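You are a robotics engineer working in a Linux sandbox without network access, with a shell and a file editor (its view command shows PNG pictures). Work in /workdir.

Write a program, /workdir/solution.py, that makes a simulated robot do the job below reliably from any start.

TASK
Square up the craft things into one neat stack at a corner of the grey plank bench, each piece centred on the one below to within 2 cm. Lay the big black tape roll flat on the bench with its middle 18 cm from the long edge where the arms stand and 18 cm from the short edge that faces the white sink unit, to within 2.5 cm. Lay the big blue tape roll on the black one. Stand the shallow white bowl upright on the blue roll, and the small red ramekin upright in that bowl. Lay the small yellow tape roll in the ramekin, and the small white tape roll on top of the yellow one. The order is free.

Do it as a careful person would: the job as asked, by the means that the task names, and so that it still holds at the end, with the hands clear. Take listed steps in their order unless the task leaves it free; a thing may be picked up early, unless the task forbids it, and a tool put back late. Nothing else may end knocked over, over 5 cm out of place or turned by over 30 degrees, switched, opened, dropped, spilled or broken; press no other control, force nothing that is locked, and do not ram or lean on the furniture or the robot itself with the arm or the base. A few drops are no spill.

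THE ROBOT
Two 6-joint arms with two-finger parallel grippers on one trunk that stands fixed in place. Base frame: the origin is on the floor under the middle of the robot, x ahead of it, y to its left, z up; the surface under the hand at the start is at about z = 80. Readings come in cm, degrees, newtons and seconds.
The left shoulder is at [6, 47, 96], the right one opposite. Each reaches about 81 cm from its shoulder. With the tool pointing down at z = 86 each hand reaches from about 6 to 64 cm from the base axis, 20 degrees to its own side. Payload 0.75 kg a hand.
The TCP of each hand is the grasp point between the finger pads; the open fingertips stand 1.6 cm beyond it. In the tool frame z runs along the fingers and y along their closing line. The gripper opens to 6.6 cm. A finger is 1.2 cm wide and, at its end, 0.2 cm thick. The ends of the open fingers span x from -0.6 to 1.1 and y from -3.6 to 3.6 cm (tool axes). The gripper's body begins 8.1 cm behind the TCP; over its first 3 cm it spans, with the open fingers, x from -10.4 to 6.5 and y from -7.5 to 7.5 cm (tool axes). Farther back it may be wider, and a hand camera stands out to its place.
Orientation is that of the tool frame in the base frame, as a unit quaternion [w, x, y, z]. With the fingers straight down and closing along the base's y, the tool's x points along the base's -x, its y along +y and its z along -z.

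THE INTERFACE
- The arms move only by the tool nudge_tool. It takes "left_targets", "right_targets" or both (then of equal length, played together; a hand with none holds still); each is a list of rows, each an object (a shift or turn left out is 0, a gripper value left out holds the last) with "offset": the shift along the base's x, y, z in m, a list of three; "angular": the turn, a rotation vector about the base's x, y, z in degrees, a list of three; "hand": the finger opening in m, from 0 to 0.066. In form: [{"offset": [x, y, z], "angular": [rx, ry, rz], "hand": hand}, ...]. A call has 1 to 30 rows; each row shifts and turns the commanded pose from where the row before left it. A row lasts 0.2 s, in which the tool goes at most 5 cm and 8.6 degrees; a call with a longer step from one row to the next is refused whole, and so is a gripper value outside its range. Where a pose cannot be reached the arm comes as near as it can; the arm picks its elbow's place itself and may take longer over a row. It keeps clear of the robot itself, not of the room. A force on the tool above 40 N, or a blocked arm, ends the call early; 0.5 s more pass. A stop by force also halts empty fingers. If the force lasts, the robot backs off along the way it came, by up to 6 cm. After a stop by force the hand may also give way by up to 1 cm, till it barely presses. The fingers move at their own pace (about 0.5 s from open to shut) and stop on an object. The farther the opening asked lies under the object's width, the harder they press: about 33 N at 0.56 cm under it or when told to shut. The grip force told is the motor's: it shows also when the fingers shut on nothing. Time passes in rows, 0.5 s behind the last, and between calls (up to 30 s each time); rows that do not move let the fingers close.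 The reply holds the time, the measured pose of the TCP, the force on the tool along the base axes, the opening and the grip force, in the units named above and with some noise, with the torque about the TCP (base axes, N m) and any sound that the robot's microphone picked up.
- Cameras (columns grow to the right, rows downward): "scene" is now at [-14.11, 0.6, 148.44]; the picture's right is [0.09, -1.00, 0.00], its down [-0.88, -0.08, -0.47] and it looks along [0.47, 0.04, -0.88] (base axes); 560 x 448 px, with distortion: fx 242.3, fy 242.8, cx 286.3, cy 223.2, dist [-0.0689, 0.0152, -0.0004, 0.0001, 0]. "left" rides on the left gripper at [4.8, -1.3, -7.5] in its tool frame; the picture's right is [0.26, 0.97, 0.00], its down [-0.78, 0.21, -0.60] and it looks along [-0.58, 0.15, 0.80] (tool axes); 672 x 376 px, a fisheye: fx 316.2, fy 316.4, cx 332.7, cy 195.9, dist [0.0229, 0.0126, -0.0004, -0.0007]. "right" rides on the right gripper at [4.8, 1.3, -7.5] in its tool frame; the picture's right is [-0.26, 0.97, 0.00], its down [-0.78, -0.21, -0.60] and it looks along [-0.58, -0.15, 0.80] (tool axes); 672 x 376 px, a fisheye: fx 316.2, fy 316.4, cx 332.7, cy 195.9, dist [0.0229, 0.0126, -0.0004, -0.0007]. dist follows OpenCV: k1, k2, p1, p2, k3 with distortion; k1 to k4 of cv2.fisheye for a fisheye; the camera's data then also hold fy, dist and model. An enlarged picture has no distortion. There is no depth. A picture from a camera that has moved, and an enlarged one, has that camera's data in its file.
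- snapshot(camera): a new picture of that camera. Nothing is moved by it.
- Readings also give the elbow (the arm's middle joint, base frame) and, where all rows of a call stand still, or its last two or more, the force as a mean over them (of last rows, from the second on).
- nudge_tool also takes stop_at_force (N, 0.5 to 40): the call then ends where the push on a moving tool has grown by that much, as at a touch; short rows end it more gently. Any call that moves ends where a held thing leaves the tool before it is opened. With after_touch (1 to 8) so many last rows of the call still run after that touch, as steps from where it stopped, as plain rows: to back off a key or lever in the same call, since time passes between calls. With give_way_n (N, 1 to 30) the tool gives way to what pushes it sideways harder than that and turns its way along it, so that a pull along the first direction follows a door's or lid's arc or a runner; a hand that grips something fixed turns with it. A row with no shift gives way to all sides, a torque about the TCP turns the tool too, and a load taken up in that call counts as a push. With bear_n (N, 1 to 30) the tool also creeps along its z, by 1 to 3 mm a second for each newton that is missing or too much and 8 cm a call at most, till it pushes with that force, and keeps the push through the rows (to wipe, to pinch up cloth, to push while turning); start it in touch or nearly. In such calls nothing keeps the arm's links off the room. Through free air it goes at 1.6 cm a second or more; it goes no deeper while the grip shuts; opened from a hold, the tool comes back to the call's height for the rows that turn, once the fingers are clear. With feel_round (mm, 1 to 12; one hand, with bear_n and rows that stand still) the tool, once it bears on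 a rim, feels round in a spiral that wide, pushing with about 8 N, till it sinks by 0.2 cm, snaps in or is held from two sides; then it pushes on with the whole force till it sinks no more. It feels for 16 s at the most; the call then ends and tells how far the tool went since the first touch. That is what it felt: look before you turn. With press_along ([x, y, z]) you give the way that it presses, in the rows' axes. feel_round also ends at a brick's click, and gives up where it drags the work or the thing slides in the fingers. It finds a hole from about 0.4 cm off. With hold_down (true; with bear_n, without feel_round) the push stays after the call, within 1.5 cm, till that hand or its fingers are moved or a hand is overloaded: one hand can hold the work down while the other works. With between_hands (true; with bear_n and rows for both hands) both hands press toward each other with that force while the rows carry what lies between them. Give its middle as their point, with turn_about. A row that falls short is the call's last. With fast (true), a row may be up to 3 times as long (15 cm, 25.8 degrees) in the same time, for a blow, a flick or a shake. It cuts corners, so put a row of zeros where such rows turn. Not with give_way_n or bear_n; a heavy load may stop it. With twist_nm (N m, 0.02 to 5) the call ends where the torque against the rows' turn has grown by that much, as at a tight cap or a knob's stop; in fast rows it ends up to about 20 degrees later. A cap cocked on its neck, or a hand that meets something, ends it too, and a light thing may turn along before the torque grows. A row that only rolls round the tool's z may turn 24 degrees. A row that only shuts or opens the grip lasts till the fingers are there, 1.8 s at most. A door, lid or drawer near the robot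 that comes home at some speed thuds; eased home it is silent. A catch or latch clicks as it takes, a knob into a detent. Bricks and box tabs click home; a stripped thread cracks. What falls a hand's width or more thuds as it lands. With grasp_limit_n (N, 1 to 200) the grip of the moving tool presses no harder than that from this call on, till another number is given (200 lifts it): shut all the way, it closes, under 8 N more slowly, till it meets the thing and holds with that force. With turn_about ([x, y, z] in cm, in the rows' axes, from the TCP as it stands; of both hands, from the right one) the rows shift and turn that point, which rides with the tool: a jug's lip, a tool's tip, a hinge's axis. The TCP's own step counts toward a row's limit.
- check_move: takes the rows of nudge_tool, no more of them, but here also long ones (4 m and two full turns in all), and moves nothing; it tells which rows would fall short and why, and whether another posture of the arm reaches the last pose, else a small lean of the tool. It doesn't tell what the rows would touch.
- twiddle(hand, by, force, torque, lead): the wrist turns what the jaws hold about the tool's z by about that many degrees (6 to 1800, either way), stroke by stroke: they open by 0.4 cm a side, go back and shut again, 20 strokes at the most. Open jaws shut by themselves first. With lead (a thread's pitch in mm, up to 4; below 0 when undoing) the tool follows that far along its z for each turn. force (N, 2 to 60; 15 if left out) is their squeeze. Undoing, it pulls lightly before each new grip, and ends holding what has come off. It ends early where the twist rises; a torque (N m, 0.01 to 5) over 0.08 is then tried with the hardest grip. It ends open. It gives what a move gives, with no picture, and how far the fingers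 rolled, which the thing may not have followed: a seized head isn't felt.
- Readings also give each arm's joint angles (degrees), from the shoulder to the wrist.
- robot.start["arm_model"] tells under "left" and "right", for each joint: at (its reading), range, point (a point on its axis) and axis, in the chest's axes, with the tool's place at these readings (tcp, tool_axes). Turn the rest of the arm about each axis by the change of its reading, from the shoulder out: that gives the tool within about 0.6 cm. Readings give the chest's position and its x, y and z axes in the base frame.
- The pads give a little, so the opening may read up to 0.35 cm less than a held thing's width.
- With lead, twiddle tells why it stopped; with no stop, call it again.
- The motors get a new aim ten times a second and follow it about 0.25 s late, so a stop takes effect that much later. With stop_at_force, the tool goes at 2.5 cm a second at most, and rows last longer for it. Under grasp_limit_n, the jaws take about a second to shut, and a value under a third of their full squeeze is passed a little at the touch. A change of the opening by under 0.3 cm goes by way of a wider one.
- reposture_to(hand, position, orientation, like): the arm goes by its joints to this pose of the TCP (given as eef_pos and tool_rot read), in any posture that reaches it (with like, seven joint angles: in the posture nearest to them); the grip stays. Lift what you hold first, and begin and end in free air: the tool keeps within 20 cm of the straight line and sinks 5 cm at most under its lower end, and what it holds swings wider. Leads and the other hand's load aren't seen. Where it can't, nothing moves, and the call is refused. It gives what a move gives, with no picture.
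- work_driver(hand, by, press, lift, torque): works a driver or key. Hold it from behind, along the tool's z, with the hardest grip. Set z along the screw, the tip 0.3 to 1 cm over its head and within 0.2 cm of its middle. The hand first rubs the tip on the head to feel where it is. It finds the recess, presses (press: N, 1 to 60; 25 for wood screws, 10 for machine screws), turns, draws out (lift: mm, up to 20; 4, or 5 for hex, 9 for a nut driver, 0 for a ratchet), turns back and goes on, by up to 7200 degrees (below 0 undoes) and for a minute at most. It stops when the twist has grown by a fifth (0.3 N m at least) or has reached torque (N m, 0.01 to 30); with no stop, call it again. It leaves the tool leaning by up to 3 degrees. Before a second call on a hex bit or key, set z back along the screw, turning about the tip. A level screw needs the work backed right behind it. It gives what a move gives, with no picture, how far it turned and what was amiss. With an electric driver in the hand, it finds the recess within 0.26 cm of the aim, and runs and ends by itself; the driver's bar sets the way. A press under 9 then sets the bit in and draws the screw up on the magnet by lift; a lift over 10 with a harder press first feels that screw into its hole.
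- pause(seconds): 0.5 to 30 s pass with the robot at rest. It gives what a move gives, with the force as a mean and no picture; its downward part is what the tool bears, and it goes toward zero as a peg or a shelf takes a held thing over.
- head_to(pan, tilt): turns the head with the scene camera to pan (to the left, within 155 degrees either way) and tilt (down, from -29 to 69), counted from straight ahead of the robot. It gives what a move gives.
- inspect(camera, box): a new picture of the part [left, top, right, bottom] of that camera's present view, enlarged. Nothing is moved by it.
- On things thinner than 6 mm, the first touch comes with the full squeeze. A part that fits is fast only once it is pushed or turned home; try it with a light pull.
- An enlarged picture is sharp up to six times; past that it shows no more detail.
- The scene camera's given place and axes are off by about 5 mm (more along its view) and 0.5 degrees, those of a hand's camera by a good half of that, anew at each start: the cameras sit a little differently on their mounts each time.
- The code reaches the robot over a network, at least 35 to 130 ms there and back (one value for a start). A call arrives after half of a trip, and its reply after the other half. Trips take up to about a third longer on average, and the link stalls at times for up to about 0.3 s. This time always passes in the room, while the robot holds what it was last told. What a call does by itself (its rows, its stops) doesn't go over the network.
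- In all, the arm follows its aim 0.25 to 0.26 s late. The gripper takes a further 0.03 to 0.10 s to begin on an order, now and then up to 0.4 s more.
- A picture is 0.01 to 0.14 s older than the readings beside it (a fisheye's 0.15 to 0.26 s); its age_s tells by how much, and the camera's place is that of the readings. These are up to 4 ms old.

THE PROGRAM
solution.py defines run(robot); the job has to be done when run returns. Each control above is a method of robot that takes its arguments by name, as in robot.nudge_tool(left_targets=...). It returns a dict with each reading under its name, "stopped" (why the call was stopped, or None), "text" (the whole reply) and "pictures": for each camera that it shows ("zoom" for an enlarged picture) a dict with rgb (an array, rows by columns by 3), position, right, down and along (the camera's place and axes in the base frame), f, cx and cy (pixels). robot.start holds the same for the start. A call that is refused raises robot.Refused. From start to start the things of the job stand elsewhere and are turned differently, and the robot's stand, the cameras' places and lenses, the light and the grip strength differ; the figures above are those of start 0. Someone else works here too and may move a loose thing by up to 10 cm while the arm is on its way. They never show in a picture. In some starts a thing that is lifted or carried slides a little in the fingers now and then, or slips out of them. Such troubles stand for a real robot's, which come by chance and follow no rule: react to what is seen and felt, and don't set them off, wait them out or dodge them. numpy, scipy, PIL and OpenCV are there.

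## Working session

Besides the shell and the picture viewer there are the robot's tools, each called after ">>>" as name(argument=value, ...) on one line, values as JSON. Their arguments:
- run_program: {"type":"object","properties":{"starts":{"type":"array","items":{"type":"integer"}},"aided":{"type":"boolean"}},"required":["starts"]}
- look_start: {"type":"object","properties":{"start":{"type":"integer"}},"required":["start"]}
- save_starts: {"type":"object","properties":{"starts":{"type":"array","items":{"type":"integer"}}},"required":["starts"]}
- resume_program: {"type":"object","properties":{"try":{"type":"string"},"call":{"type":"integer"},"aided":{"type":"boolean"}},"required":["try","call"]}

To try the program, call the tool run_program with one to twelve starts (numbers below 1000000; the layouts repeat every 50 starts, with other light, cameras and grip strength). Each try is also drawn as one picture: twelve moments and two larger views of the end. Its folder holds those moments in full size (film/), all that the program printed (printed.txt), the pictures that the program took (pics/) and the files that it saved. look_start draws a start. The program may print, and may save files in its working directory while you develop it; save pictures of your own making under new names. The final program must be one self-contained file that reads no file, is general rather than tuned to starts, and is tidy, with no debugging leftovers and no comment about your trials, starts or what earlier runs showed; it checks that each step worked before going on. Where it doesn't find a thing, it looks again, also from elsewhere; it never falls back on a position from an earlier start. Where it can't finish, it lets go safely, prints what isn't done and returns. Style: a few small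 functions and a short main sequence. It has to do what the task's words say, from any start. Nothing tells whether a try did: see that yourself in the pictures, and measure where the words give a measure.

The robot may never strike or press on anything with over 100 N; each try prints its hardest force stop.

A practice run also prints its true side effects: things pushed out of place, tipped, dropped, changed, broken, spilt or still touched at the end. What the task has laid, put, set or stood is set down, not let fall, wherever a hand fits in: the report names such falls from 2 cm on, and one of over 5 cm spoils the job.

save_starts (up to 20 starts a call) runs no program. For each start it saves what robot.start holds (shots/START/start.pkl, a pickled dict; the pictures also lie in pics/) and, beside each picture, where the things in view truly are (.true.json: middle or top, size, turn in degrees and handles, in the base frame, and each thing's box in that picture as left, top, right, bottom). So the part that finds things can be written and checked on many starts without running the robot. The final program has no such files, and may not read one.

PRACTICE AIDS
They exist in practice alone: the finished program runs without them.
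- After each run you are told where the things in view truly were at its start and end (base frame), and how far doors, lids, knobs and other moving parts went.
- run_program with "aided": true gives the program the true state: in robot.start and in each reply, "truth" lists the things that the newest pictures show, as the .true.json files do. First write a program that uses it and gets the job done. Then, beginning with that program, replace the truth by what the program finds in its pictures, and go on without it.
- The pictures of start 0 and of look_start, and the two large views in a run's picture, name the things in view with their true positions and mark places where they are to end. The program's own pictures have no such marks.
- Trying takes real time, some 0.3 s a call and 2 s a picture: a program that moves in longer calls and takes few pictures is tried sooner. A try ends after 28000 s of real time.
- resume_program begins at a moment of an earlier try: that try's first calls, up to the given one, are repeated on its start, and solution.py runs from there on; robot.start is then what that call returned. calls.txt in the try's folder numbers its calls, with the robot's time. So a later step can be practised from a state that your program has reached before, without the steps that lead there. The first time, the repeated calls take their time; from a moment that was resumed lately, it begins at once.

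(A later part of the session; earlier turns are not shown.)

```bash
cd /workdir && cat build.sh && wc -l src/*.py && cat src/p1.py
```

```text
cd /workdir; cat src/p1.py src/p2.py src/p3.py > sol.py; if [ "$1" = dev ]; then cat sol.py src/dev.py > solution.py; else cp sol.py solution.py; fi
  157 src/a_core.py
   47 src/dev.py
   31 src/exp1.py
   12 src/exp2.py
   63 src/exp_arm.py
  271 src/p1.py
  223 src/p2.py
  225 src/p3.py
 1029 total
"""Stack the tape rolls, the bowl and the ramekin at the corner of the plank bench.

Lengths are in cm and angles in degrees. Every piece is round, so its pose is the
middle of its top and its axis; both come from fitting its circular edges to a
picture. All places are kept in the scene camera's frame, and an arm is tied to
that frame afresh by a close look before each grasp and each release.
"""
from collections import namedtuple

import cv2
import numpy as np
from scipy.ndimage import uniform_filter1d
from scipy.optimize import least_squares
from scipy.spatial.transform import Rotation as Rot

UP = np.array([0.0, 0.0, 1.0])
BENCH_Z = 80.0
CORNER_TO_GOAL = np.array([18.0, 18.0, 0.0])
LIGHT, DARK = (.33, .34, .33), (-.33, -.34, -.33)

Pose = namedtuple('Pose', 'top up')
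Outline = namedtuple('Outline', 'points out along step')
Plan = namedtuple('Plan', 'cost arm grip pick_yaw place_yaw')

# seat: how far over its foot the next piece rests. tint: range of log(red / blue) on its side.
# edges: radius, depth under the top, colour inside minus outside, half that shows (1 near, -1 far, 0 both).
Piece = namedtuple('Piece', 'radius height seat tint edges')
PIECES = {
    'black roll': Piece(5.72, 4.8, 4.8, (-.2, .4), [(4.07, 0, (1.2, .3, -.9), 0), (3.78, 0, DARK, 0),
                                                    (5.72, 0, LIGHT, 1)]),
    'blue roll': Piece(5.6, 2.5, 2.5, (-9, -.2), [(4.07, 0, (1, 0, -1), 0), (3.8, 0, DARK, 0),
                                                  (5.6, 0, (-.4, .2, .9), 0), (5.6, 2.5, (-1, 0, 1), 1)]),
    'bowl': Piece(6.95, 4.3, 0.5, (-.3, .5), [(6.95, .05, LIGHT, 0)]),
    'ramekin': Piece(4.42, 4.6, 0.8, (.5, 9), [(4.25, 0, (-.5, .7, .5), 0), (4.45, .25, (1.5, -1, -.5), -1)]),
    'yellow roll': Piece(3.1, 1.9, 1.9, (.55, 9), [(3.1, 0, (.5, .5, 0), 0), (2.02, 0, (0, -1.5, .8), 0),
                                                   (3.1, 1.9, (.5, .5, -1), 1)]),
    'white roll': Piece(3.1, 1.9, 1.9, (-.3, .55), [(3.1, 0, LIGHT, 0), (2.02, 0, (.3, -.3, -1), 0)]),
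}
ORDER = list(PIECES)

# The big pieces are pinched by the wall; the small rolls are held by spreading the fingers in their core,
# so that they fit into the ramekin. wall, depth: where the pads go. lean: the wall's slope.
# loose, tight: the openings asked. held: the range of the opening with the piece in hand.
Hold = namedtuple('Hold', 'wall depth lean loose tight held')
HOLDS = {
    'black roll': Hold(4.75, 2.2, 0, 4.2, 0, (1.3, 2.6)),
    'blue roll': Hold(4.7, 1.0, 0, 4.0, 0, (1.2, 2.5)),
    'bowl': Hold(6.25, 1.5, 17, 3.4, 0, (.15, 1.3)),
    'ramekin': Hold(4.15, 1.5, 0, 2.4, 0, (.2, 1.3)),
    'yellow roll': Hold(0, .6, 0, 0, 3.6, (.4, 2.8)),
    'white roll': Hold(0, .6, 0, 0, 3.6, (.4, 2.8)),
}

DOWN = np.diag([-1.0, 1.0, -1.0])
PAD = np.array([.42, 0, .8])
UPPER_ARM, FOREARM, WRIST, REACH = 30.6, 30.0, 19.97, 59.8
SIDES, TILTS, YAWS = np.array([-1, 1]), np.arange(0, 46, 5), np.arange(-90, 91, 15)


class Mishap(Exception):
    """A step did not work out; the bench has to be looked over again."""


# ---------------------------------------------------------------- geometry

def unit(v):
    return v / (np.linalg.norm(v, axis=-1, keepdims=True) + 1e-12)


def apart(a, b):
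    """Distance seen from above."""
    return np.linalg.norm((a - b)[..., :2], axis=-1)


def turn(rotvecs):
    rotvecs = np.asarray(rotvecs, float)
    return Rot.from_rotvec(rotvecs.reshape(-1, 3), degrees=True).as_matrix().reshape(*rotvecs.shape, 3)


def rotvec(matrix):
    return Rot.from_matrix(matrix).as_rotvec(degrees=True)


def angle(a, b):
    return np.degrees(np.arccos(np.clip((a * b).sum(-1), -1, 1)))


def align(a, b):
    """The smallest rotation that takes direction a to direction b."""
    return turn(unit(np.cross(a, b)) * angle(a, b))


def circle(up, count):
    """Unit vectors all round an axis."""
    phase = np.arange(count)[:, None] * 2 * np.pi / count
    first = unit(np.cross((.1, 1, .2), up))
    return np.cos(phase) * first + np.sin(phase) * np.cross(up, first)


def grid(xs, ys, z):
    return np.stack(np.broadcast_arrays(xs[:, None], ys, z), -1)


def standing(name, foot):
    return Pose(foot + PIECES[name].height * UP, UP)


def seat_of(name, pose):
    """Where the foot of the next piece belongs."""
    return pose.top - (PIECES[name].height - PIECES[name].seat) * UP


# ---------------------------------------------------------------- pictures

def sample(image, pixels):
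    flat = pixels.reshape(-1, 2).astype(np.float32)
    padded = np.vstack([flat, np.zeros((-len(flat) % 1024, 2), np.float32)]).reshape(-1, 1024, 2)
    values = cv2.remap(image, padded, None, cv2.INTER_LINEAR).reshape(-1, *image.shape[2:])
    return values[:len(flat)].reshape(*pixels.shape[:-1], *image.shape[2:])


class View:
    """A picture with its camera, and a mask of the part that the fingers leave free."""

    def __init__(self, picture, eye, twist=np.eye(3)):
        self.cam, self.eye = picture, eye
        self.axes = np.array([picture[k] for k in ('right', 'down', 'along')]) @ twist.T
        self.image = cv2.GaussianBlur(np.float32(picture['rgb']), (0, 0), 0.7)
        self.log = np.log(self.image + 12)
        self.free = np.ones(self.image.shape[:2], np.float32)

    def project(self, points):
        local = (points - self.eye) @ self.axes.T
        radius = np.hypot(local[..., 0], local[..., 1]) + 1e-9
        if self.cam.get('model') == 'fisheye':
            ideal = np.arctan2(radius, local[..., 2])
        else:
            ideal = radius / np.maximum(local[..., 2], 1e-3)
        k1, k2 = self.cam.get('dist', (0, 0))[:2]
        scale = ideal * (1 + ideal ** 2 * (k1 + k2 * ideal ** 2)) / radius
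        focal = self.cam['f'], self.cam.get('fy', self.cam['f'])
        return local[..., :2] * scale[..., None] * focal + (self.cam['cx'], self.cam['cy'])

    def shows(self, pixels):
        return sample(self.free, pixels) > .99

    def hide(self, sections):
        """Mask a solid, given as a row of cross-sections."""
        share = np.linspace(0, 1, 7)[:, None, None]
        for near, far in zip(sections, sections[1:]):
            slices = self.project(near + share * (far - near)).clip(-3000, 3000).astype(np.int32)
            for pair in zip(slices, slices[1:]):
                cv2.fillConvexPoly(self.free, cv2.convexHull(np.vstack(pair)), 0)

    def contrast(self, points, outline, gap):
        """How well each set of outline points lies on the colour steps that it should."""
        inner, outer = self.project(points - gap * outline.out), self.project(points + gap * outline.out)
        step = ((sample(self.log, inner) - sample(self.log, outer)) * outline.step).sum(-1)
        return (np.tanh(4 * step) * self.shows(outer) * self.shows(inner)).sum(-1)

    def edges(self, points, outline, reach):
        """For each outline point the best edge within reach (px): place, normal, weight, visibility."""
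        pixels = self.project(points)
        normal = unit(self.project(points + .02 * outline.along) - pixels)[:, ::-1] * (1, -1)
        normal *= np.sign((normal * (self.project(points + .02 * outline.out) - pixels)).sum(1))[:, None]
        offsets = np.arange(-reach - 1, reach + 1.01, .5)
        line = pixels[:, None] + offsets[:, None] * normal[:, None]
        profile, seen = sample(self.image, line), self.shows(line).all(1)
        step = ((profile[:, :-4] - profile[:, 4:]) * outline.step[:, None]).sum(-1)
        step /= profile.mean((1, 2))[:, None] + 12
        peak = step.argmax(1)
        inside = (peak > 0) & (peak < step.shape[1] - 1)
        a, b, c = (step[np.arange(len(step)), peak.clip(1, step.shape[1] - 2) + k] for k in (-1, 0, 1))
        offset = offsets[peak + 2] + .25 * inside * (a - c) / np.minimum(a - 2 * b + c, -1e-6)
        return pixels + offset[:, None] * normal, normal, np.clip(b / .12, 0, 1) * inside * seen, seen


def piece_outline(name, pose, eye, count=48):
    """The edges of a piece that show from eye."""
    out, rows = circle(pose.up, count), []
    for radius, depth, step, half in PIECES[name].edges:
        points = pose.top + radius * out - depth * pose.up
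        ring = np.stack([points, out, np.cross(pose.up, out), np.tile(step, (count, 1))])
        rows.append(ring[:, half * (unit(eye - points) * out).sum(1) > .08] if half else ring)
    return Outline(*np.hstack(rows))


def finger_outline(pos, rot, opening):
    """The edges of both fingers that the hand's camera sees."""
    back, across = np.linspace(.15, 4.6, 20)[:, None], np.linspace(.1, .7, 10)[:, None]
    rows = []
    for start, along, out, run in (((-.1, 0, 1.62), (-.36, .1, -1), (-1, -.5, .2), back),
                                   ((.89, .2, 1.62), (.2, .447, -1), (.7, .7, .3), back),
                                   ((0, 0, 1.62), (1, 0, 0), (0, -.5, 1), across)):
        line = np.stack(np.broadcast_arrays(np.add(start, (0, opening / 2, 0)) + run * along, out, along))
        rows += [line, line * (1, -1, 1)]
    points, out, along = np.hstack(rows) @ rot.T
    return Outline(points + pos, out, along, np.tile(DARK, (len(points), 1)))


def fit(view, outline, centre, spread, tilt, gaps=(.35, .25, .17, .12)):
    """Shift and tilt an outline onto a picture: a random search, then least squares.

    Returns the new centre, the rotation about it, and the shares of the outline that match and that show.
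    """
    def rotation(x):
        return turn(x[..., 3:] @ np.eye(2, 3))

    def placed(x, points):
        return centre + x[..., None, :3] + (points - centre) @ rotation(x).swapaxes(-1, -2)

    def misses(x):
        return ((view.project(placed(x, outline.points)) - found) * normal).sum(1)

    rng = np.random.default_rng(0)
    scale, x = np.r_[spread, tilt, tilt], np.zeros(5)
    sparse = Outline(*(field[::2] for field in outline))
    for gap, width, count in zip(gaps, (1, .35, .12, .05), (4000, 1500, 600, 300)):
        trials = np.vstack([x, x + rng.uniform(-1, 1, (count, 5)) * scale * width ** np.array([1, 1, .7, .5, .5])])
        x = trials[view.contrast(placed(trials, sparse.points), sparse, gap).argmax()]
    for reach in (4, 3, 2):
        found, normal, weight, seen = view.edges(placed(x, outline.points), outline, reach)
        x = least_squares(lambda x: np.r_[weight * misses(x), x / scale], x, loss='cauchy', f_scale=.6, max_nfev=12).x
    return centre + x[:3], rotation(x), (weight * (abs(misses(x)) < 1)).mean(), seen.mean()


def locate(view, guesses, spread, tilt, share=.5):
    """Fit pieces (name: pose) to a picture as one body. Returns the pose of the last, or None."""
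    outline = Outline(*np.hstack([piece_outline(name, pose, view.eye) for name, pose in guesses.items()]))
    guess = list(guesses.values())[-1]
    top, rotation, match, seen = fit(view, outline, guess.top, spread, tilt)
    return Pose(top, rotation @ guess.up) if match > max(.2, share * seen) else None


def has_colour(view, name, pose):
    piece, out = PIECES[name], circle(pose.up, 36)
    near = out[np.argsort(out @ (view.eye - pose.top))[-12:]]
    side = np.median(sample(view.log, view.project(pose.top + piece.radius * near - .7 * pose.up)), 0)
    return piece.tint[0] < side[0] - side[2] < piece.tint[1]


def candidates(view, name, tops):
    """The few places among tops where the piece's outline fits the picture best."""
    middle = tops.mean(0)
    outline = piece_outline(name, Pose(middle, UP), view.eye, 20)
    score = np.hstack([view.contrast(part[:, None] - middle + outline.points, outline, .25)
                       for part in np.array_split(tops, 20)]) / len(outline.points)
    for _ in range(3):
        if score.max() > .25:
            best = tops[score.argmax()]
            score[apart(tops, best) < 4] = -1
            yield Pose(best, UP)


def find_corner(view):
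    """The near right corner of the bench: where the grain of the planks ends, both ways."""
    xs, ys = np.arange(8, 70, .2), np.arange(-65, 35, .2)
    pixels = view.project(grid(xs, ys, BENCH_Z))
    shade = sample(view.log, pixels).mean(-1)
    ridges = abs(shade - uniform_filter1d(shade, 7, 0)) * view.shows(pixels)
    grain = np.minimum(uniform_filter1d(ridges, 5, 0) / np.percentile(ridges, 75), 1) - .55
    beyond = grain[::-1, ::-1].cumsum(0).cumsum(1)[::-1, ::-1]
    i, j = np.unravel_index(beyond.argmax(), beyond.shape)
    if not (5 < i < len(xs) - 100 and 18 < j < len(ys) - 100 and grain[i:i + 100, j:j + 100].mean() > .1):
        return None
    across = np.median(shade[:, j + 10:j + 170], axis=1)
    i = max(range(i - 2, i + 18), key=lambda k: across[k:k + 4].mean() - across[k - 4:k].mean())
    along = grain[i + 10:i + 170].mean(0)
    j = max(range(j - 10, j + 11), key=lambda k: along[k:k + 8].mean() - along[k - 8:k].mean())
    return np.array([xs[i] - .1, ys[j] - .1, BENCH_Z])
```

```bash
cd /workdir && cat src/p2.py
```

```text
# ---------------------------------------------------------------- arms

class Arm:
    """One arm. pos and rot are its readings, corrected by shift and twist into the scene camera's frame."""

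    def __init__(self, robot, side):
        self.robot, self.side, self.sign = robot, side, 1 if side == 'left' else -1
        self.shift, self.twist, self.slack = np.zeros(3), np.eye(3), 0.0
        self.reading, self.load, self.mount = robot.start, None, np.zeros(3)
        self.find_mount(robot.start['pictures'][side])

    @property
    def shoulder(self):
        return np.array([6, 47 * self.sign, 96]) + self.shift

    @property
    def pos(self):
        return self.reading[self.side + '_eef_pos'] + self.shift

    @property
    def rot(self):
        return self.twist @ Rot.from_quat(np.roll(self.reading[self.side + '_tool_rot'], -1)).as_matrix()

    @property
    def opening(self):
        return self.reading[self.side + '_opening']

    def holds(self):
        return self.load is not None and HOLDS[self.load].held[0] < self.opening < HOLDS[self.load].held[1]

    def find_mount(self, picture):
        """Learn how far the hand's camera sits from its given place, from where it sees the fingers."""
        view = View(picture, picture['position'] + self.shift)
        outline = finger_outline(self.pos, self.rot, self.opening)
        tcp, _, match, _ = fit(view, outline, self.pos, (.8, .8, .9), .001, (.1, .07, .05, .04))
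        if match > .45:
            self.mount = (self.pos - tcp) @ self.rot

    def view(self):
        picture = self.robot.snapshot(camera=self.side)['pictures'][self.side]
        lever = self.twist @ (picture['position'] + self.shift - self.pos)
        view = View(picture, self.pos + lever + self.rot @ self.mount, self.twist)
        finger = np.array([[(x, y + self.opening / 2, z) for x in xs for y in (-.2, thick)] for z, xs, thick in
                           ((1.75, (-.25, 1.1), .35), (-3, (-1.9, 2), 2.4), (-5.6, (-2.6, 3.3), 2.6))])
        for mirror in (1, -1):
            view.hide(self.pos + finger * (1, mirror, 1) @ self.rot.T)
        return view

    def register(self, believed, true):
        """Correct the readings, so that what the arm believes to be at one pose is at the other."""
        twist = align(believed.up, true.up)
        self.shift = self.shift + true.top - self.pos - twist @ (believed.top - self.pos)
        self.twist = twist @ self.twist

    def elbow(self, wrist):
        line = wrist - self.shoulder
        span = np.linalg.norm(line, axis=-1, keepdims=True)
        run = (span ** 2 + UPPER_ARM ** 2 - FOREARM ** 2) / (2 * span)
        rise = np.sqrt(np.maximum(UPPER_ARM ** 2 - run ** 2, 0))
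        return self.shoulder + run * unit(line) + rise * unit(np.cross(line, np.cross(UP, line)))

    def body(self, pos, rot, opening):
        """Balls (centres, radii) that fill the hand and the forearm, for any number of poses."""
        fingers = [(x, side * (opening / 2 + y), z, radius) for side in (-1, 1) for x, y, z, radius in
                   ((.4, .2, 1.1, .55), (.3, .5, -.6, 1), (.1, 1, -3, 1.7), (.5, 1.2, -5.6, 2.5))]
        rail = [(0, y, -9.8, 2.6) for y in (-6, -3, 0, 3, 6)]
        rest = [(5.4, -1.5 * self.sign, -8.2, 1.4), (-9, 0, -12.3, 3.4), (0, 0, -14, 3.8), (0, 0, -WRIST, 4)]
        balls = np.array(fingers + rail + rest)
        centres = pos[..., None, :] + balls[:, :3] @ rot.swapaxes(-1, -2)
        wrist = centres[..., -1:, :]
        forearm = wrist + (self.elbow(wrist) - wrist) * np.array([[.2], [.4], [.6]])
        return np.concatenate([centres, forearm], -2), np.r_[balls[:, 3], 3.2, 3.2, 3.2]

    def pitch(self, pos, rot):
        """The shoulder's pitch from upright at a pose, and its axis."""
        upper = unit(self.elbow(pos - WRIST * rot[:, 2]) - self.shoulder)
        axis = unit(np.cross(UP, pos - WRIST * rot[:, 2] - self.shoulder))
        return np.degrees(np.arctan2(np.cross(UP, upper) @ axis, upper[2])), axis

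    def rows(self, waypoints):
        """Short rows through the waypoints. Where the shoulder turns back, an extra row takes up its play."""
        pos, rot = self.pos, self.rot
        for to_pos, to_rot in waypoints:
            shift, spin = to_pos - pos, rotvec(to_rot @ rot.T)
            count = int(max(np.linalg.norm(shift) / 3.2, np.linalg.norm(spin) / 7)) + 1
            for _ in range(count):
                before, axis = self.pitch(pos, rot)
                pos, rot = pos + shift / count, turn(spin / count) @ rot
                change = self.pitch(pos, rot)[0] - before
                play = .75 + .68 * np.sin(np.radians(max(before - 11.3, 0)))
                extra = np.clip(np.sign(change) * play - self.slack, -2.6, 2.6) * (abs(change) > .12)
                if abs(extra) > .15:
                    self.slack += extra
                    yield np.radians(extra) * np.cross(axis, pos - self.shoulder), extra * axis
                self.slack = np.clip(self.slack + change, -play, play)
                yield shift / count, spin / count

    def send(self, rows):
        self.reading = self.robot.nudge_tool(**{self.side + '_targets': rows + [{}]})
        if self.load and not self.holds():
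            raise Mishap(f'the {self.load} left the fingers')
        return not self.reading['stopped']

    def follow(self, waypoints):
        """Move through (pos, rot) waypoints. Returns False if something stopped the arm."""
        rows = [{'offset': list(shift / 100), 'angular': list(spin)} for shift, spin in self.rows(waypoints)]
        return all(self.send(rows[k:k + 29]) for k in range(0, len(rows), 29))

    def settle(self, pos, rot, within=.2):
        """Go straight to a pose, correcting until the readings are there."""
        for _ in range(4):
            if np.linalg.norm(pos - self.pos) < within and np.linalg.norm(rotvec(rot @ self.rot.T)) < 1.5:
                break
            if not self.follow([(pos, rot)]):
                return False
        return True

    def grip(self, opening):
        self.send([{'hand': opening / 100}, {}])

    def headroom(self, pos, rot, poses):
        """How far each pose has to be raised for the hand and its load to pass over the pieces."""
        centres, radii = self.body(pos, rot, self.opening)
        if self.load:
            piece, held = PIECES[self.load], poses[self.load]
            foot = held.top - piece.height * held.up + piece.radius * circle(held.up, 12)
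            foot = pos[..., None, :] + (foot - self.pos) @ self.rot @ rot.swapaxes(-1, -2)
            centres, radii = np.concatenate([centres, foot], -2), np.r_[radii, np.zeros(12)]
        ground = np.full(centres.shape[:-1], BENCH_Z)
        for name, pose in poses.items():
            if name != self.load:
                over = apart(centres, pose.top) < PIECES[name].radius + radii + 2.5
                ground = np.maximum(ground, over * summit(name, pose))
        return np.maximum((ground + 2 + radii - centres[..., 2]).max(-1), 0)

    def travel(self, pos, rot, poses):
        """Go to above a pose, as low as the pieces on the way allow."""
        share = np.linspace(0, 1, int(apart(pos, self.pos) / 2.5) + 3)[:, None]
        line, rots = self.pos + share * (pos - self.pos), turn(share * rotvec(rot @ self.rot.T)) @ self.rot
        lift = self.headroom(line, rots, poses)
        away = np.maximum(apart(line[:, None], line) - 2.5, 0)
        line += (np.where(lift > 0, lift - away, 0).max(1)).clip(0)[:, None] * UP
        wrist = line - WRIST * rots[:, :, 2] - self.shoulder
        excess = apart(wrist, 0) - np.sqrt((REACH + .3) ** 2 - wrist[:, 2] ** 2)
        line -= excess.clip(0)[:, None] * unit(wrist * (1, 1, 0))
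        if not self.follow(zip(line, rots)):
            raise Mishap(f'the {self.side} arm was stopped on its way')


def summit(name, pose):
    """The height of a piece's highest point."""
    return pose.top[2] + PIECES[name].radius * np.hypot(*pose.up[:2])


# ---------------------------------------------------------------- planning

def grasp_pose(name, pose, side, tilt, yaw):
    """Tool poses that hold a piece: at one side of it, tilted outward for reach, heading along yaw."""
    hold = HOLDS[name]
    side, tilt, yaw = (value[..., None] for value in np.broadcast_arrays(side, tilt, yaw))
    frame = align(UP, pose.up) @ turn(yaw * UP)
    rot = frame @ turn(side * (-hold.lean, 0, 0)) @ turn(tilt * (0, -1, 0)) @ DOWN
    return pose.top + side * hold.wall * frame[..., 1] - hold.depth * pose.up - rot @ PAD, rot


def grasp_costs(arm, name, pose, poses):
    """For each side and tilt, the cost of the best heading at which the arm holds the piece there, and that heading."""
    yaws = np.degrees(np.arctan2(*(pose.top - arm.shoulder)[1::-1])) + YAWS
    pos, rot = grasp_pose(name, pose, SIDES[:, None, None], TILTS[:, None], yaws)
    wrist = pos - WRIST * rot[..., 2]
    span = np.maximum(*(np.linalg.norm(wrist + lift * UP - arm.shoulder, axis=-1) for lift in (0, 6)))
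    bend = angle(unit(wrist - arm.elbow(wrist)), rot[..., 2])
    centres, radii = arm.body(pos, rot, HOLDS[name].loose)
    room = (centres[..., 2] - radii - BENCH_Z)[..., radii > 1].min(-1) + 1
    for other, place in poses.items():
        if other != name and apart(place.top, pose.top) > 4:
            outside = np.stack([apart(centres, place.top) - PIECES[other].radius,
                                centres[..., 2] - summit(other, place)]).clip(0)
            room = np.minimum(room, (np.hypot(*outside) - radii).min(-1))
    hidden = 1 - unit((pos - pose.top)[..., :2]) @ unit(pose.top[:2] + (13, 0))
    cost = ((span - 55).clip(0) ** 2 / 6 + (3 - room).clip(0) ** 2 + (YAWS / 60) ** 2
            + ((TILTS[:, None] / 25) ** 2 + .7 * hidden if HOLDS[name].wall else (TILTS[:, None] / 9) ** 2))
    cost[(span > REACH) | (room < .7) | (bend < 15) | (bend > 118)] = np.inf
    return cost.min(-1), yaws[cost.argmin(-1)]


def plan_move(arms, name, start, end, poses):
    """The best way for one arm to take a piece from one pose to another."""
    plans = []
    for arm in arms:
        (pick, pick_yaw), (place, place_yaw) = (grasp_costs(arm, name, pose, poses) for pose in (start, end))
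        best = np.unravel_index((pick + place).argmin(), pick.shape)
        plans.append(Plan((pick + place)[best], arm, (SIDES[best[0]], TILTS[best[1]]), pick_yaw[best], place_yaw[best]))
    return min(plans, key=lambda plan: plan.cost)


def finished_stack(goal, names):
    poses, foot = {}, goal
    for name in names:
        poses[name] = standing(name, foot)
        foot = seat_of(name, poses[name])
    return poses


def plan_stopover(arms, name, poses, goal):
    """The best free spot to set a piece down at, such that it can go on to the stack from there when its turn comes.

    Returns the cost of both moves, the plan for the first, and the spot.
    """
    radius, options = PIECES[name].radius, []
    later = {**poses, **finished_stack(goal, ORDER[:ORDER.index(name) + 1])}
    steps = np.arange(radius + 4, 47, 3.5)
    for foot in grid(steps, steps, 0).reshape(-1, 3) + goal - CORNER_TO_GOAL:
        spot = standing(name, foot)
        room = min(apart(foot, pose.top) - radius - PIECES[other].radius for other, pose in poses.items() if other != name)
        behind = foot[0] > goal[0] and abs(foot[1] - goal[1] * (foot[0] + 13) / (goal[0] + 13)) < radius + 8
        if room > 2.5 and radius + 11 < apart(foot, goal) < 33 and not behind:
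            first = plan_move(arms, name, poses[name], spot, poses)
            second = plan_move(arms, name, spot, later[name], later)
            options.append((first.cost + second.cost + apart(foot, poses[name].top) / 30, first, spot))
    return min(options, key=lambda option: option[0], default=(np.inf, None, None))
```

```bash
cd /workdir && cat src/p3.py && cat src/dev.py
```

```text
# ---------------------------------------------------------------- the bench

class Bench:
    """What the scene camera knows: the goal, and the pose of each piece."""

    def __init__(self, robot, arms):
        self.robot, self.arms = robot, arms
        self.poses, self.offsets, self.zooms, self.lift = {}, [], [], np.zeros(3)
        self.goal = self.overview = None

    def picture(self, reply, camera):
        return View(reply['pictures'][camera], reply['pictures'][camera]['position'] + self.lift)

    def aim(self, pan, tilt):
        self.robot.head_to(pan=pan, tilt=tilt)
        self.overview, self.zooms = self.picture(self.robot.snapshot(camera='scene'), 'scene'), []

    def zoom(self, points, margin):
        """An enlarged picture that holds the points."""
        pixels = self.overview.project(points).reshape(-1, 2)
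        size = np.array(self.overview.free.shape[::-1])
        half = size * max(1 / 12, *((np.ptp(pixels, axis=0) / 2 + margin) / size).clip(0, .5))
        middle = np.clip((pixels.min(0) + pixels.max(0)) / 2, half, size - half)
        box = [int(edge) for edge in np.r_[middle - half, middle + half]]
        return self.picture(self.robot.inspect(camera='scene', box=box), 'zoom')

    def measure(self, name, guess, spread, tilt, share=.5):
        """The pose of a piece near a guess, from a close picture; None if it is not there."""
        rim = guess.top + (PIECES[name].radius + 3) * circle(UP, 8)
        view = next((view for view in self.zooms if view.shows(view.project(rim)).all()), None)
        if view is None:
            view = self.zoom(rim, 0)
            self.zooms.append(view)
        pose = locate(view, {name: guess}, spread, tilt, share)
        return pose if pose and has_colour(view, name, pose) else None

    def search(self, name):
        """Look for a piece all over the working part of the bench."""
        corner = self.goal - CORNER_TO_GOAL
        tops = corner + grid(np.arange(0, 64, .4), np.arange(0, 72, .4), PIECES[name].height).reshape(-1, 3)
        if self.area is None:
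            self.area = self.zoom(tops, 20)
        found = (self.measure(name, guess, (1.5, 1.5, 2), 4) for guess in candidates(self.area, name, tops))
        return next(filter(None, found), None)

    def begin(self):
        """Find the corner and the pieces, and learn how high the scene camera sees the bench."""
        for pan, tilt in ((0, 50), (-12, 55), (8, 45)):
            self.aim(pan, tilt)
            corner = find_corner(self.overview)
            if corner is not None:
                break
        else:
            raise Mishap('the corner of the bench was not found')
        self.goal, self.area = corner + CORNER_TO_GOAL, None
        found = {name: self.search(name) for name in ORDER}
        heights = [pose.top[2] - PIECES[name].height for name, pose in found.items() if pose]
        self.lift = (BENCH_Z - np.median(heights or [BENCH_Z])) * UP
        self.poses = {name: Pose(pose.top + self.lift, pose.up) for name, pose in found.items() if pose}
        self.overview.eye = self.overview.eye + self.lift
        self.goal = find_corner(self.overview) + CORNER_TO_GOAL

    def survey(self):
        """Bring all poses up to date, from the top of the stack down. A covered piece keeps its pose."""
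        self.zooms, self.area = [], None
        for name, above in zip(ORDER[::-1], [None] + ORDER[:0:-1]):
            known = self.poses.get(name)
            if known and above and name.endswith('roll') and rests_on(above, self.poses, seat_of(name, known), 3):
                continue
            pose = known and self.measure(name, known, (2, 2, 1.5), 6) or self.search(name)
            if not pose:
                raise Mishap(f'the {name} was not found')
            self.poses[name] = settled(name, pose, self.poses, self.overview.eye)

    def built(self):
        """How many pieces of the stack stand right."""
        foot, within = self.goal, 1.6
        for count, name in enumerate(ORDER):
            if not rests_on(name, self.poses, foot, within):
                return count
            foot, within = seat_of(name, self.poses[name]), 1.5
        return len(ORDER)

    def target(self, name):
        """The pose that a piece is to have on the stack as it now stands. Both small rolls go mid-ramekin."""
        index = ORDER.index(name)
        foot = seat_of(ORDER[index - 1], self.poses[ORDER[index - 1]]) if index else self.goal
        if name == 'white roll':
            foot = np.r_[self.poses['ramekin'].top[:2], foot[2]]
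        return standing(name, foot)


def rests_on(name, poses, foot, within):
    miss = poses[name].top - standing(name, foot).top
    return apart(miss, 0) < within and abs(miss[2]) < 1 and angle(poses[name].up, UP) < 6


def settled(name, pose, poses, eye):
    """A picture tells depth least well: slide a level piece along the line of sight to the height where it rests."""
    stacked = finished_stack(BENCH_Z * UP, ORDER)[name].top[2]
    for height in (BENCH_Z + PIECES[name].height, stacked):
        if abs(pose.top[2] - height) < 1 and angle(pose.up, UP) < 4:
            return Pose(eye + (pose.top - eye) * (height - eye[2]) / (pose.top[2] - eye[2]), UP)
    return pose


# ---------------------------------------------------------------- handling

def park(bench, arm):
    """Take the empty hand up and out of the scene camera's way."""
    arm.load = None
    arm.follow([(arm.pos + (arm.headroom(arm.pos, arm.rot, bench.poses) + 1) * UP, arm.rot)])
    arm.twist = np.eye(3)
    for each in bench.arms:
        each.shift = np.median(bench.offsets or [np.zeros(3)], axis=0)
    arm.travel(arm.shoulder + (15, 0, 15), DOWN, bench.poses)


def pick(bench, name, plan):
    """Look at a piece with the hand's camera, from afar and from close by, and take hold of it."""
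    arm, hold, pose = plan.arm, HOLDS[name], bench.poses[name]
    pos, rot = grasp_pose(name, pose, *plan.grip, plan.pick_yaw)
    above = pos + (hold.depth + 2) * pose.up
    lookout = pose.top - rot @ (-1.5, -.4 * hold.wall * plan.grip[0], 8)
    arm.grip(6.6)
    for station, spread in ((lookout, (3, 3, 1.5)), (above, (1, 1, .8))):
        if station is lookout:
            arm.travel(station, rot, bench.poses)
        else:
            arm.travel(station + UP, rot, bench.poses)
            arm.settle(station, rot, .3)
        seen = locate(arm.view(), {name: pose}, spread, 5)
        if not seen:
            raise Mishap(f'the {name} is not where it was')
        arm.register(seen, pose)
    bench.offsets.append(arm.shift)
    arm.grip(hold.loose)
    if not (arm.settle(above, rot) and arm.settle(pos, rot)):
        raise Mishap(f'the fingers met something on their way to the {name}')
    arm.grip(hold.tight)
    arm.load = name
    if not arm.holds():
        raise Mishap(f'the fingers missed the {name}')
    return (pose.top - pos) @ rot, pose.up @ rot


def place(bench, name, plan, in_hand, target):
    """Carry the held piece over its target, line it up by sight, and set it down."""
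    arm, hold = plan.arm, HOLDS[name]
    pos, rot = grasp_pose(name, target, *plan.grip, plan.place_yaw)

    def held():
        return Pose(arm.pos + arm.rot @ in_hand[0], arm.rot @ in_hand[1])

    under = {other: pose for other, pose in bench.poses.items() if other != name and apart(pose.top, target.top) < 4}
    rim = max([pose.top[2] for pose in under.values()] + [BENCH_Z]) - (target.top[2] - PIECES[name].height)
    arm.follow([(arm.pos + (arm.headroom(arm.pos, arm.rot, {**bench.poses, name: held()}) + .5) * UP, arm.rot)])
    arm.travel(pos + (rim + 2.5) * UP, rot, {**bench.poses, name: held()})
    for height, spread in ((rim + 2.2, (2.5, 2.5, 1.5)), (1 if hold.wall else rim + .8, (1, 1, 1))):
        arm.settle(pos + (arm.pos[2] - pos[2]) * UP, rot, .5)
        arm.settle(pos + height * UP, rot, .3)
        if hold.wall:
            bench.zooms = []
            seen = bench.measure(name, held(), spread, 8, .35)
            if seen:
                arm.register(held(), seen)
        elif under:
            seen = locate(arm.view(), {other: under[other] for other in ('bowl', 'ramekin')}, spread, 5, .4)
            if seen:
                arm.register(seen, under['ramekin'])
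    arm.settle(pos + height * UP, rot)
    if height > 2:
        arm.settle(pos + UP, rot)
    arm.follow([(pos - .15 * UP, rot)])
    arm.load = None
    arm.grip(hold.loose)
    bench.poses[name] = target


def next_move(bench):
    """Choose which piece goes where next: (name, plan, target), or None if the stack is done."""
    count, poses, arms, goal = bench.built(), bench.poses, bench.arms, bench.goal
    if count == len(ORDER):
        return None
    name = ORDER[count]
    target = bench.target(name)
    after = {**poses, name: target}
    for later in sorted(ORDER[count + 1:], key=lambda other: -poses[other].top[2]):
        crowds = apart(poses[later].top, target.top) < PIECES[later].radius + PIECES[name].radius + 2
        now, then = (min(grasp_costs(arm, later, poses[later], state)[0].min() for arm in arms) for state in (poses, after))
        if crowds or then > now + 2.5:
            cost, plan, spot = plan_stopover(arms, later, poses, goal)
            if cost < np.inf:
                return later, plan, spot
    direct = plan_move(arms, name, poses[name], target, poses)
    if direct.cost > 10:
        cost, plan, spot = plan_stopover(arms, name, poses, goal)
        if cost + 5 < direct.cost:
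            return name, plan, spot
    if direct.cost == np.inf:
        raise Mishap(f'no arm can take the {name} to the stack')
    return name, direct, target


def run(robot):
    arms = [Arm(robot, 'left'), Arm(robot, 'right')]
    bench = Bench(robot, arms)
    for arm in arms:
        park(bench, arm)
    bench.begin()
    for _ in range(16):
        bench.survey()
        move = next_move(bench)
        if not move:
            print('The stack is done.')
            return
        name, plan, target = move
        try:
            place(bench, name, plan, pick(bench, name, plan), target)
        except Mishap as mishap:
            print(mishap)
            plan.arm.load = None
            plan.arm.grip(HOLDS[name].loose)
        park(bench, plan.arm)


# ---- practice logging
import pickle,traceback,time
np.set_printoptions(suppress=True,linewidth=200,precision=2)
LOG=[];TXT=[];STATE={'truth':None,'stage':'','t':0}
def say(*a): TXT.append('%4.0f '%STATE['t']+' '.join(str(x) for x in a))
class Spy:
    def __init__(s,robot): s.r=robot; s.start=robot.start; s.Refused=robot.Refused
    def __getattr__(s,k):
        f=getattr(s.r,k)
        def g(**kw):
            r=f(**kw)
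            if r.get('pictures'): STATE['truth']=r.get('truth'); [p.__setitem__('truth',r.get('truth')) for p in r['pictures'].values()]
            if r.get('t'): STATE['t']=r['t']
            if r.get('stopped'): say('STOPPED',r['stopped']); print('STOPPED',STATE['stage'],str(r['stopped'])[:150])
            if 'sound' in r.get('text','') or 'thud' in r.get('text',''): say('SOUND',[l for l in r['text'].split('\n') if 'sound' in l or 'thud' in l])
            return r
        return g
_fit,_locate,_pick,_place,_next,_run,_reg,_grip,_survey=fit,locate,pick,place,next_move,run,Arm.register,Arm.grip,Bench.survey
def fit(*a,**k):
    STATE['fit']=r=_fit(*a,**k); return r
def locate(view,guesses,spread,tilt,share=.5):
    r=_locate(view,guesses,spread,tilt,share); f=STATE['fit']; g=list(guesses.values())[-1]
    LOG.append(dict(stage=STATE['stage'],cam=view.cam,eye=view.eye,axes=view.axes,free=np.packbits(view.free>.5),guesses={k:tuple(v) for k,v in guesses.items()},spread=spread,tilt=tilt,share=share,fit=f,ok=bool(r),t=STATE['t']))
    say('   #%d'%(len(LOG)-1),STATE['stage'],'hand' if view.cam.get('model') else 'zoom',list(guesses),'d',f[0]-g.top,'up',(f[1]@g.up)[:2],'q %.2f/%.2f'%f[2:],'' if r else 'FAIL')
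    return r
def pick(b,name,plan):
    STATE['stage']='pick'; r=_pick(b,name,plan); say('  picked, shift',plan.arm.shift,'twist',rotvec(plan.arm.twist)); return r
def place(b,name,plan,h,t):
    STATE['stage']='place'; _place(b,name,plan,h,t); say('  placed, shift',plan.arm.shift,'twist',rotvec(plan.arm.twist),'miss',plan.arm.pos-grasp_pose(name,t,*plan.grip,plan.place_yaw)[0])
def next_move(b):
    t=time.time(); m=_next(b); STATE['bench']=b
    say('built',b.built(),'goal',b.goal,{k[:3]:p.top.round(1).tolist() for k,p in b.poses.items()})
    if m: say('MOVE',m[0],m[1].arm.side,'cost %.1f'%m[1].cost,[int(x) for x in m[1].grip],'yaw %.0f %.0f'%m[1][3:],'to',m[2].top,'%.1fs'%(time.time()-t)); STATE.setdefault('moves',[]).append(m[0][:3]+m[1].arm.side[0].upper()+str(m[1].grip[1])+('*' if apart(m[2].top,b.goal)>5 else ''))
    return m
def grip(s,o):
    b=s.opening; _grip(s,o); say('  grip',o,b,'->',s.opening,'at',s.pos)
Arm.grip=grip
def survey(s): STATE['stage']='survey'; _survey(s)
Bench.survey=survey
def run(robot):
    spy=Spy(robot)
    try: _run(spy)
    except Exception: print(traceback.format_exc()[-600:])
    print(' '.join(STATE.get('moves',[])))
    open('log.txt','w').write('\n'.join(TXT)+'\n'); pickle.dump(LOG,open('log.pkl','wb'))
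```

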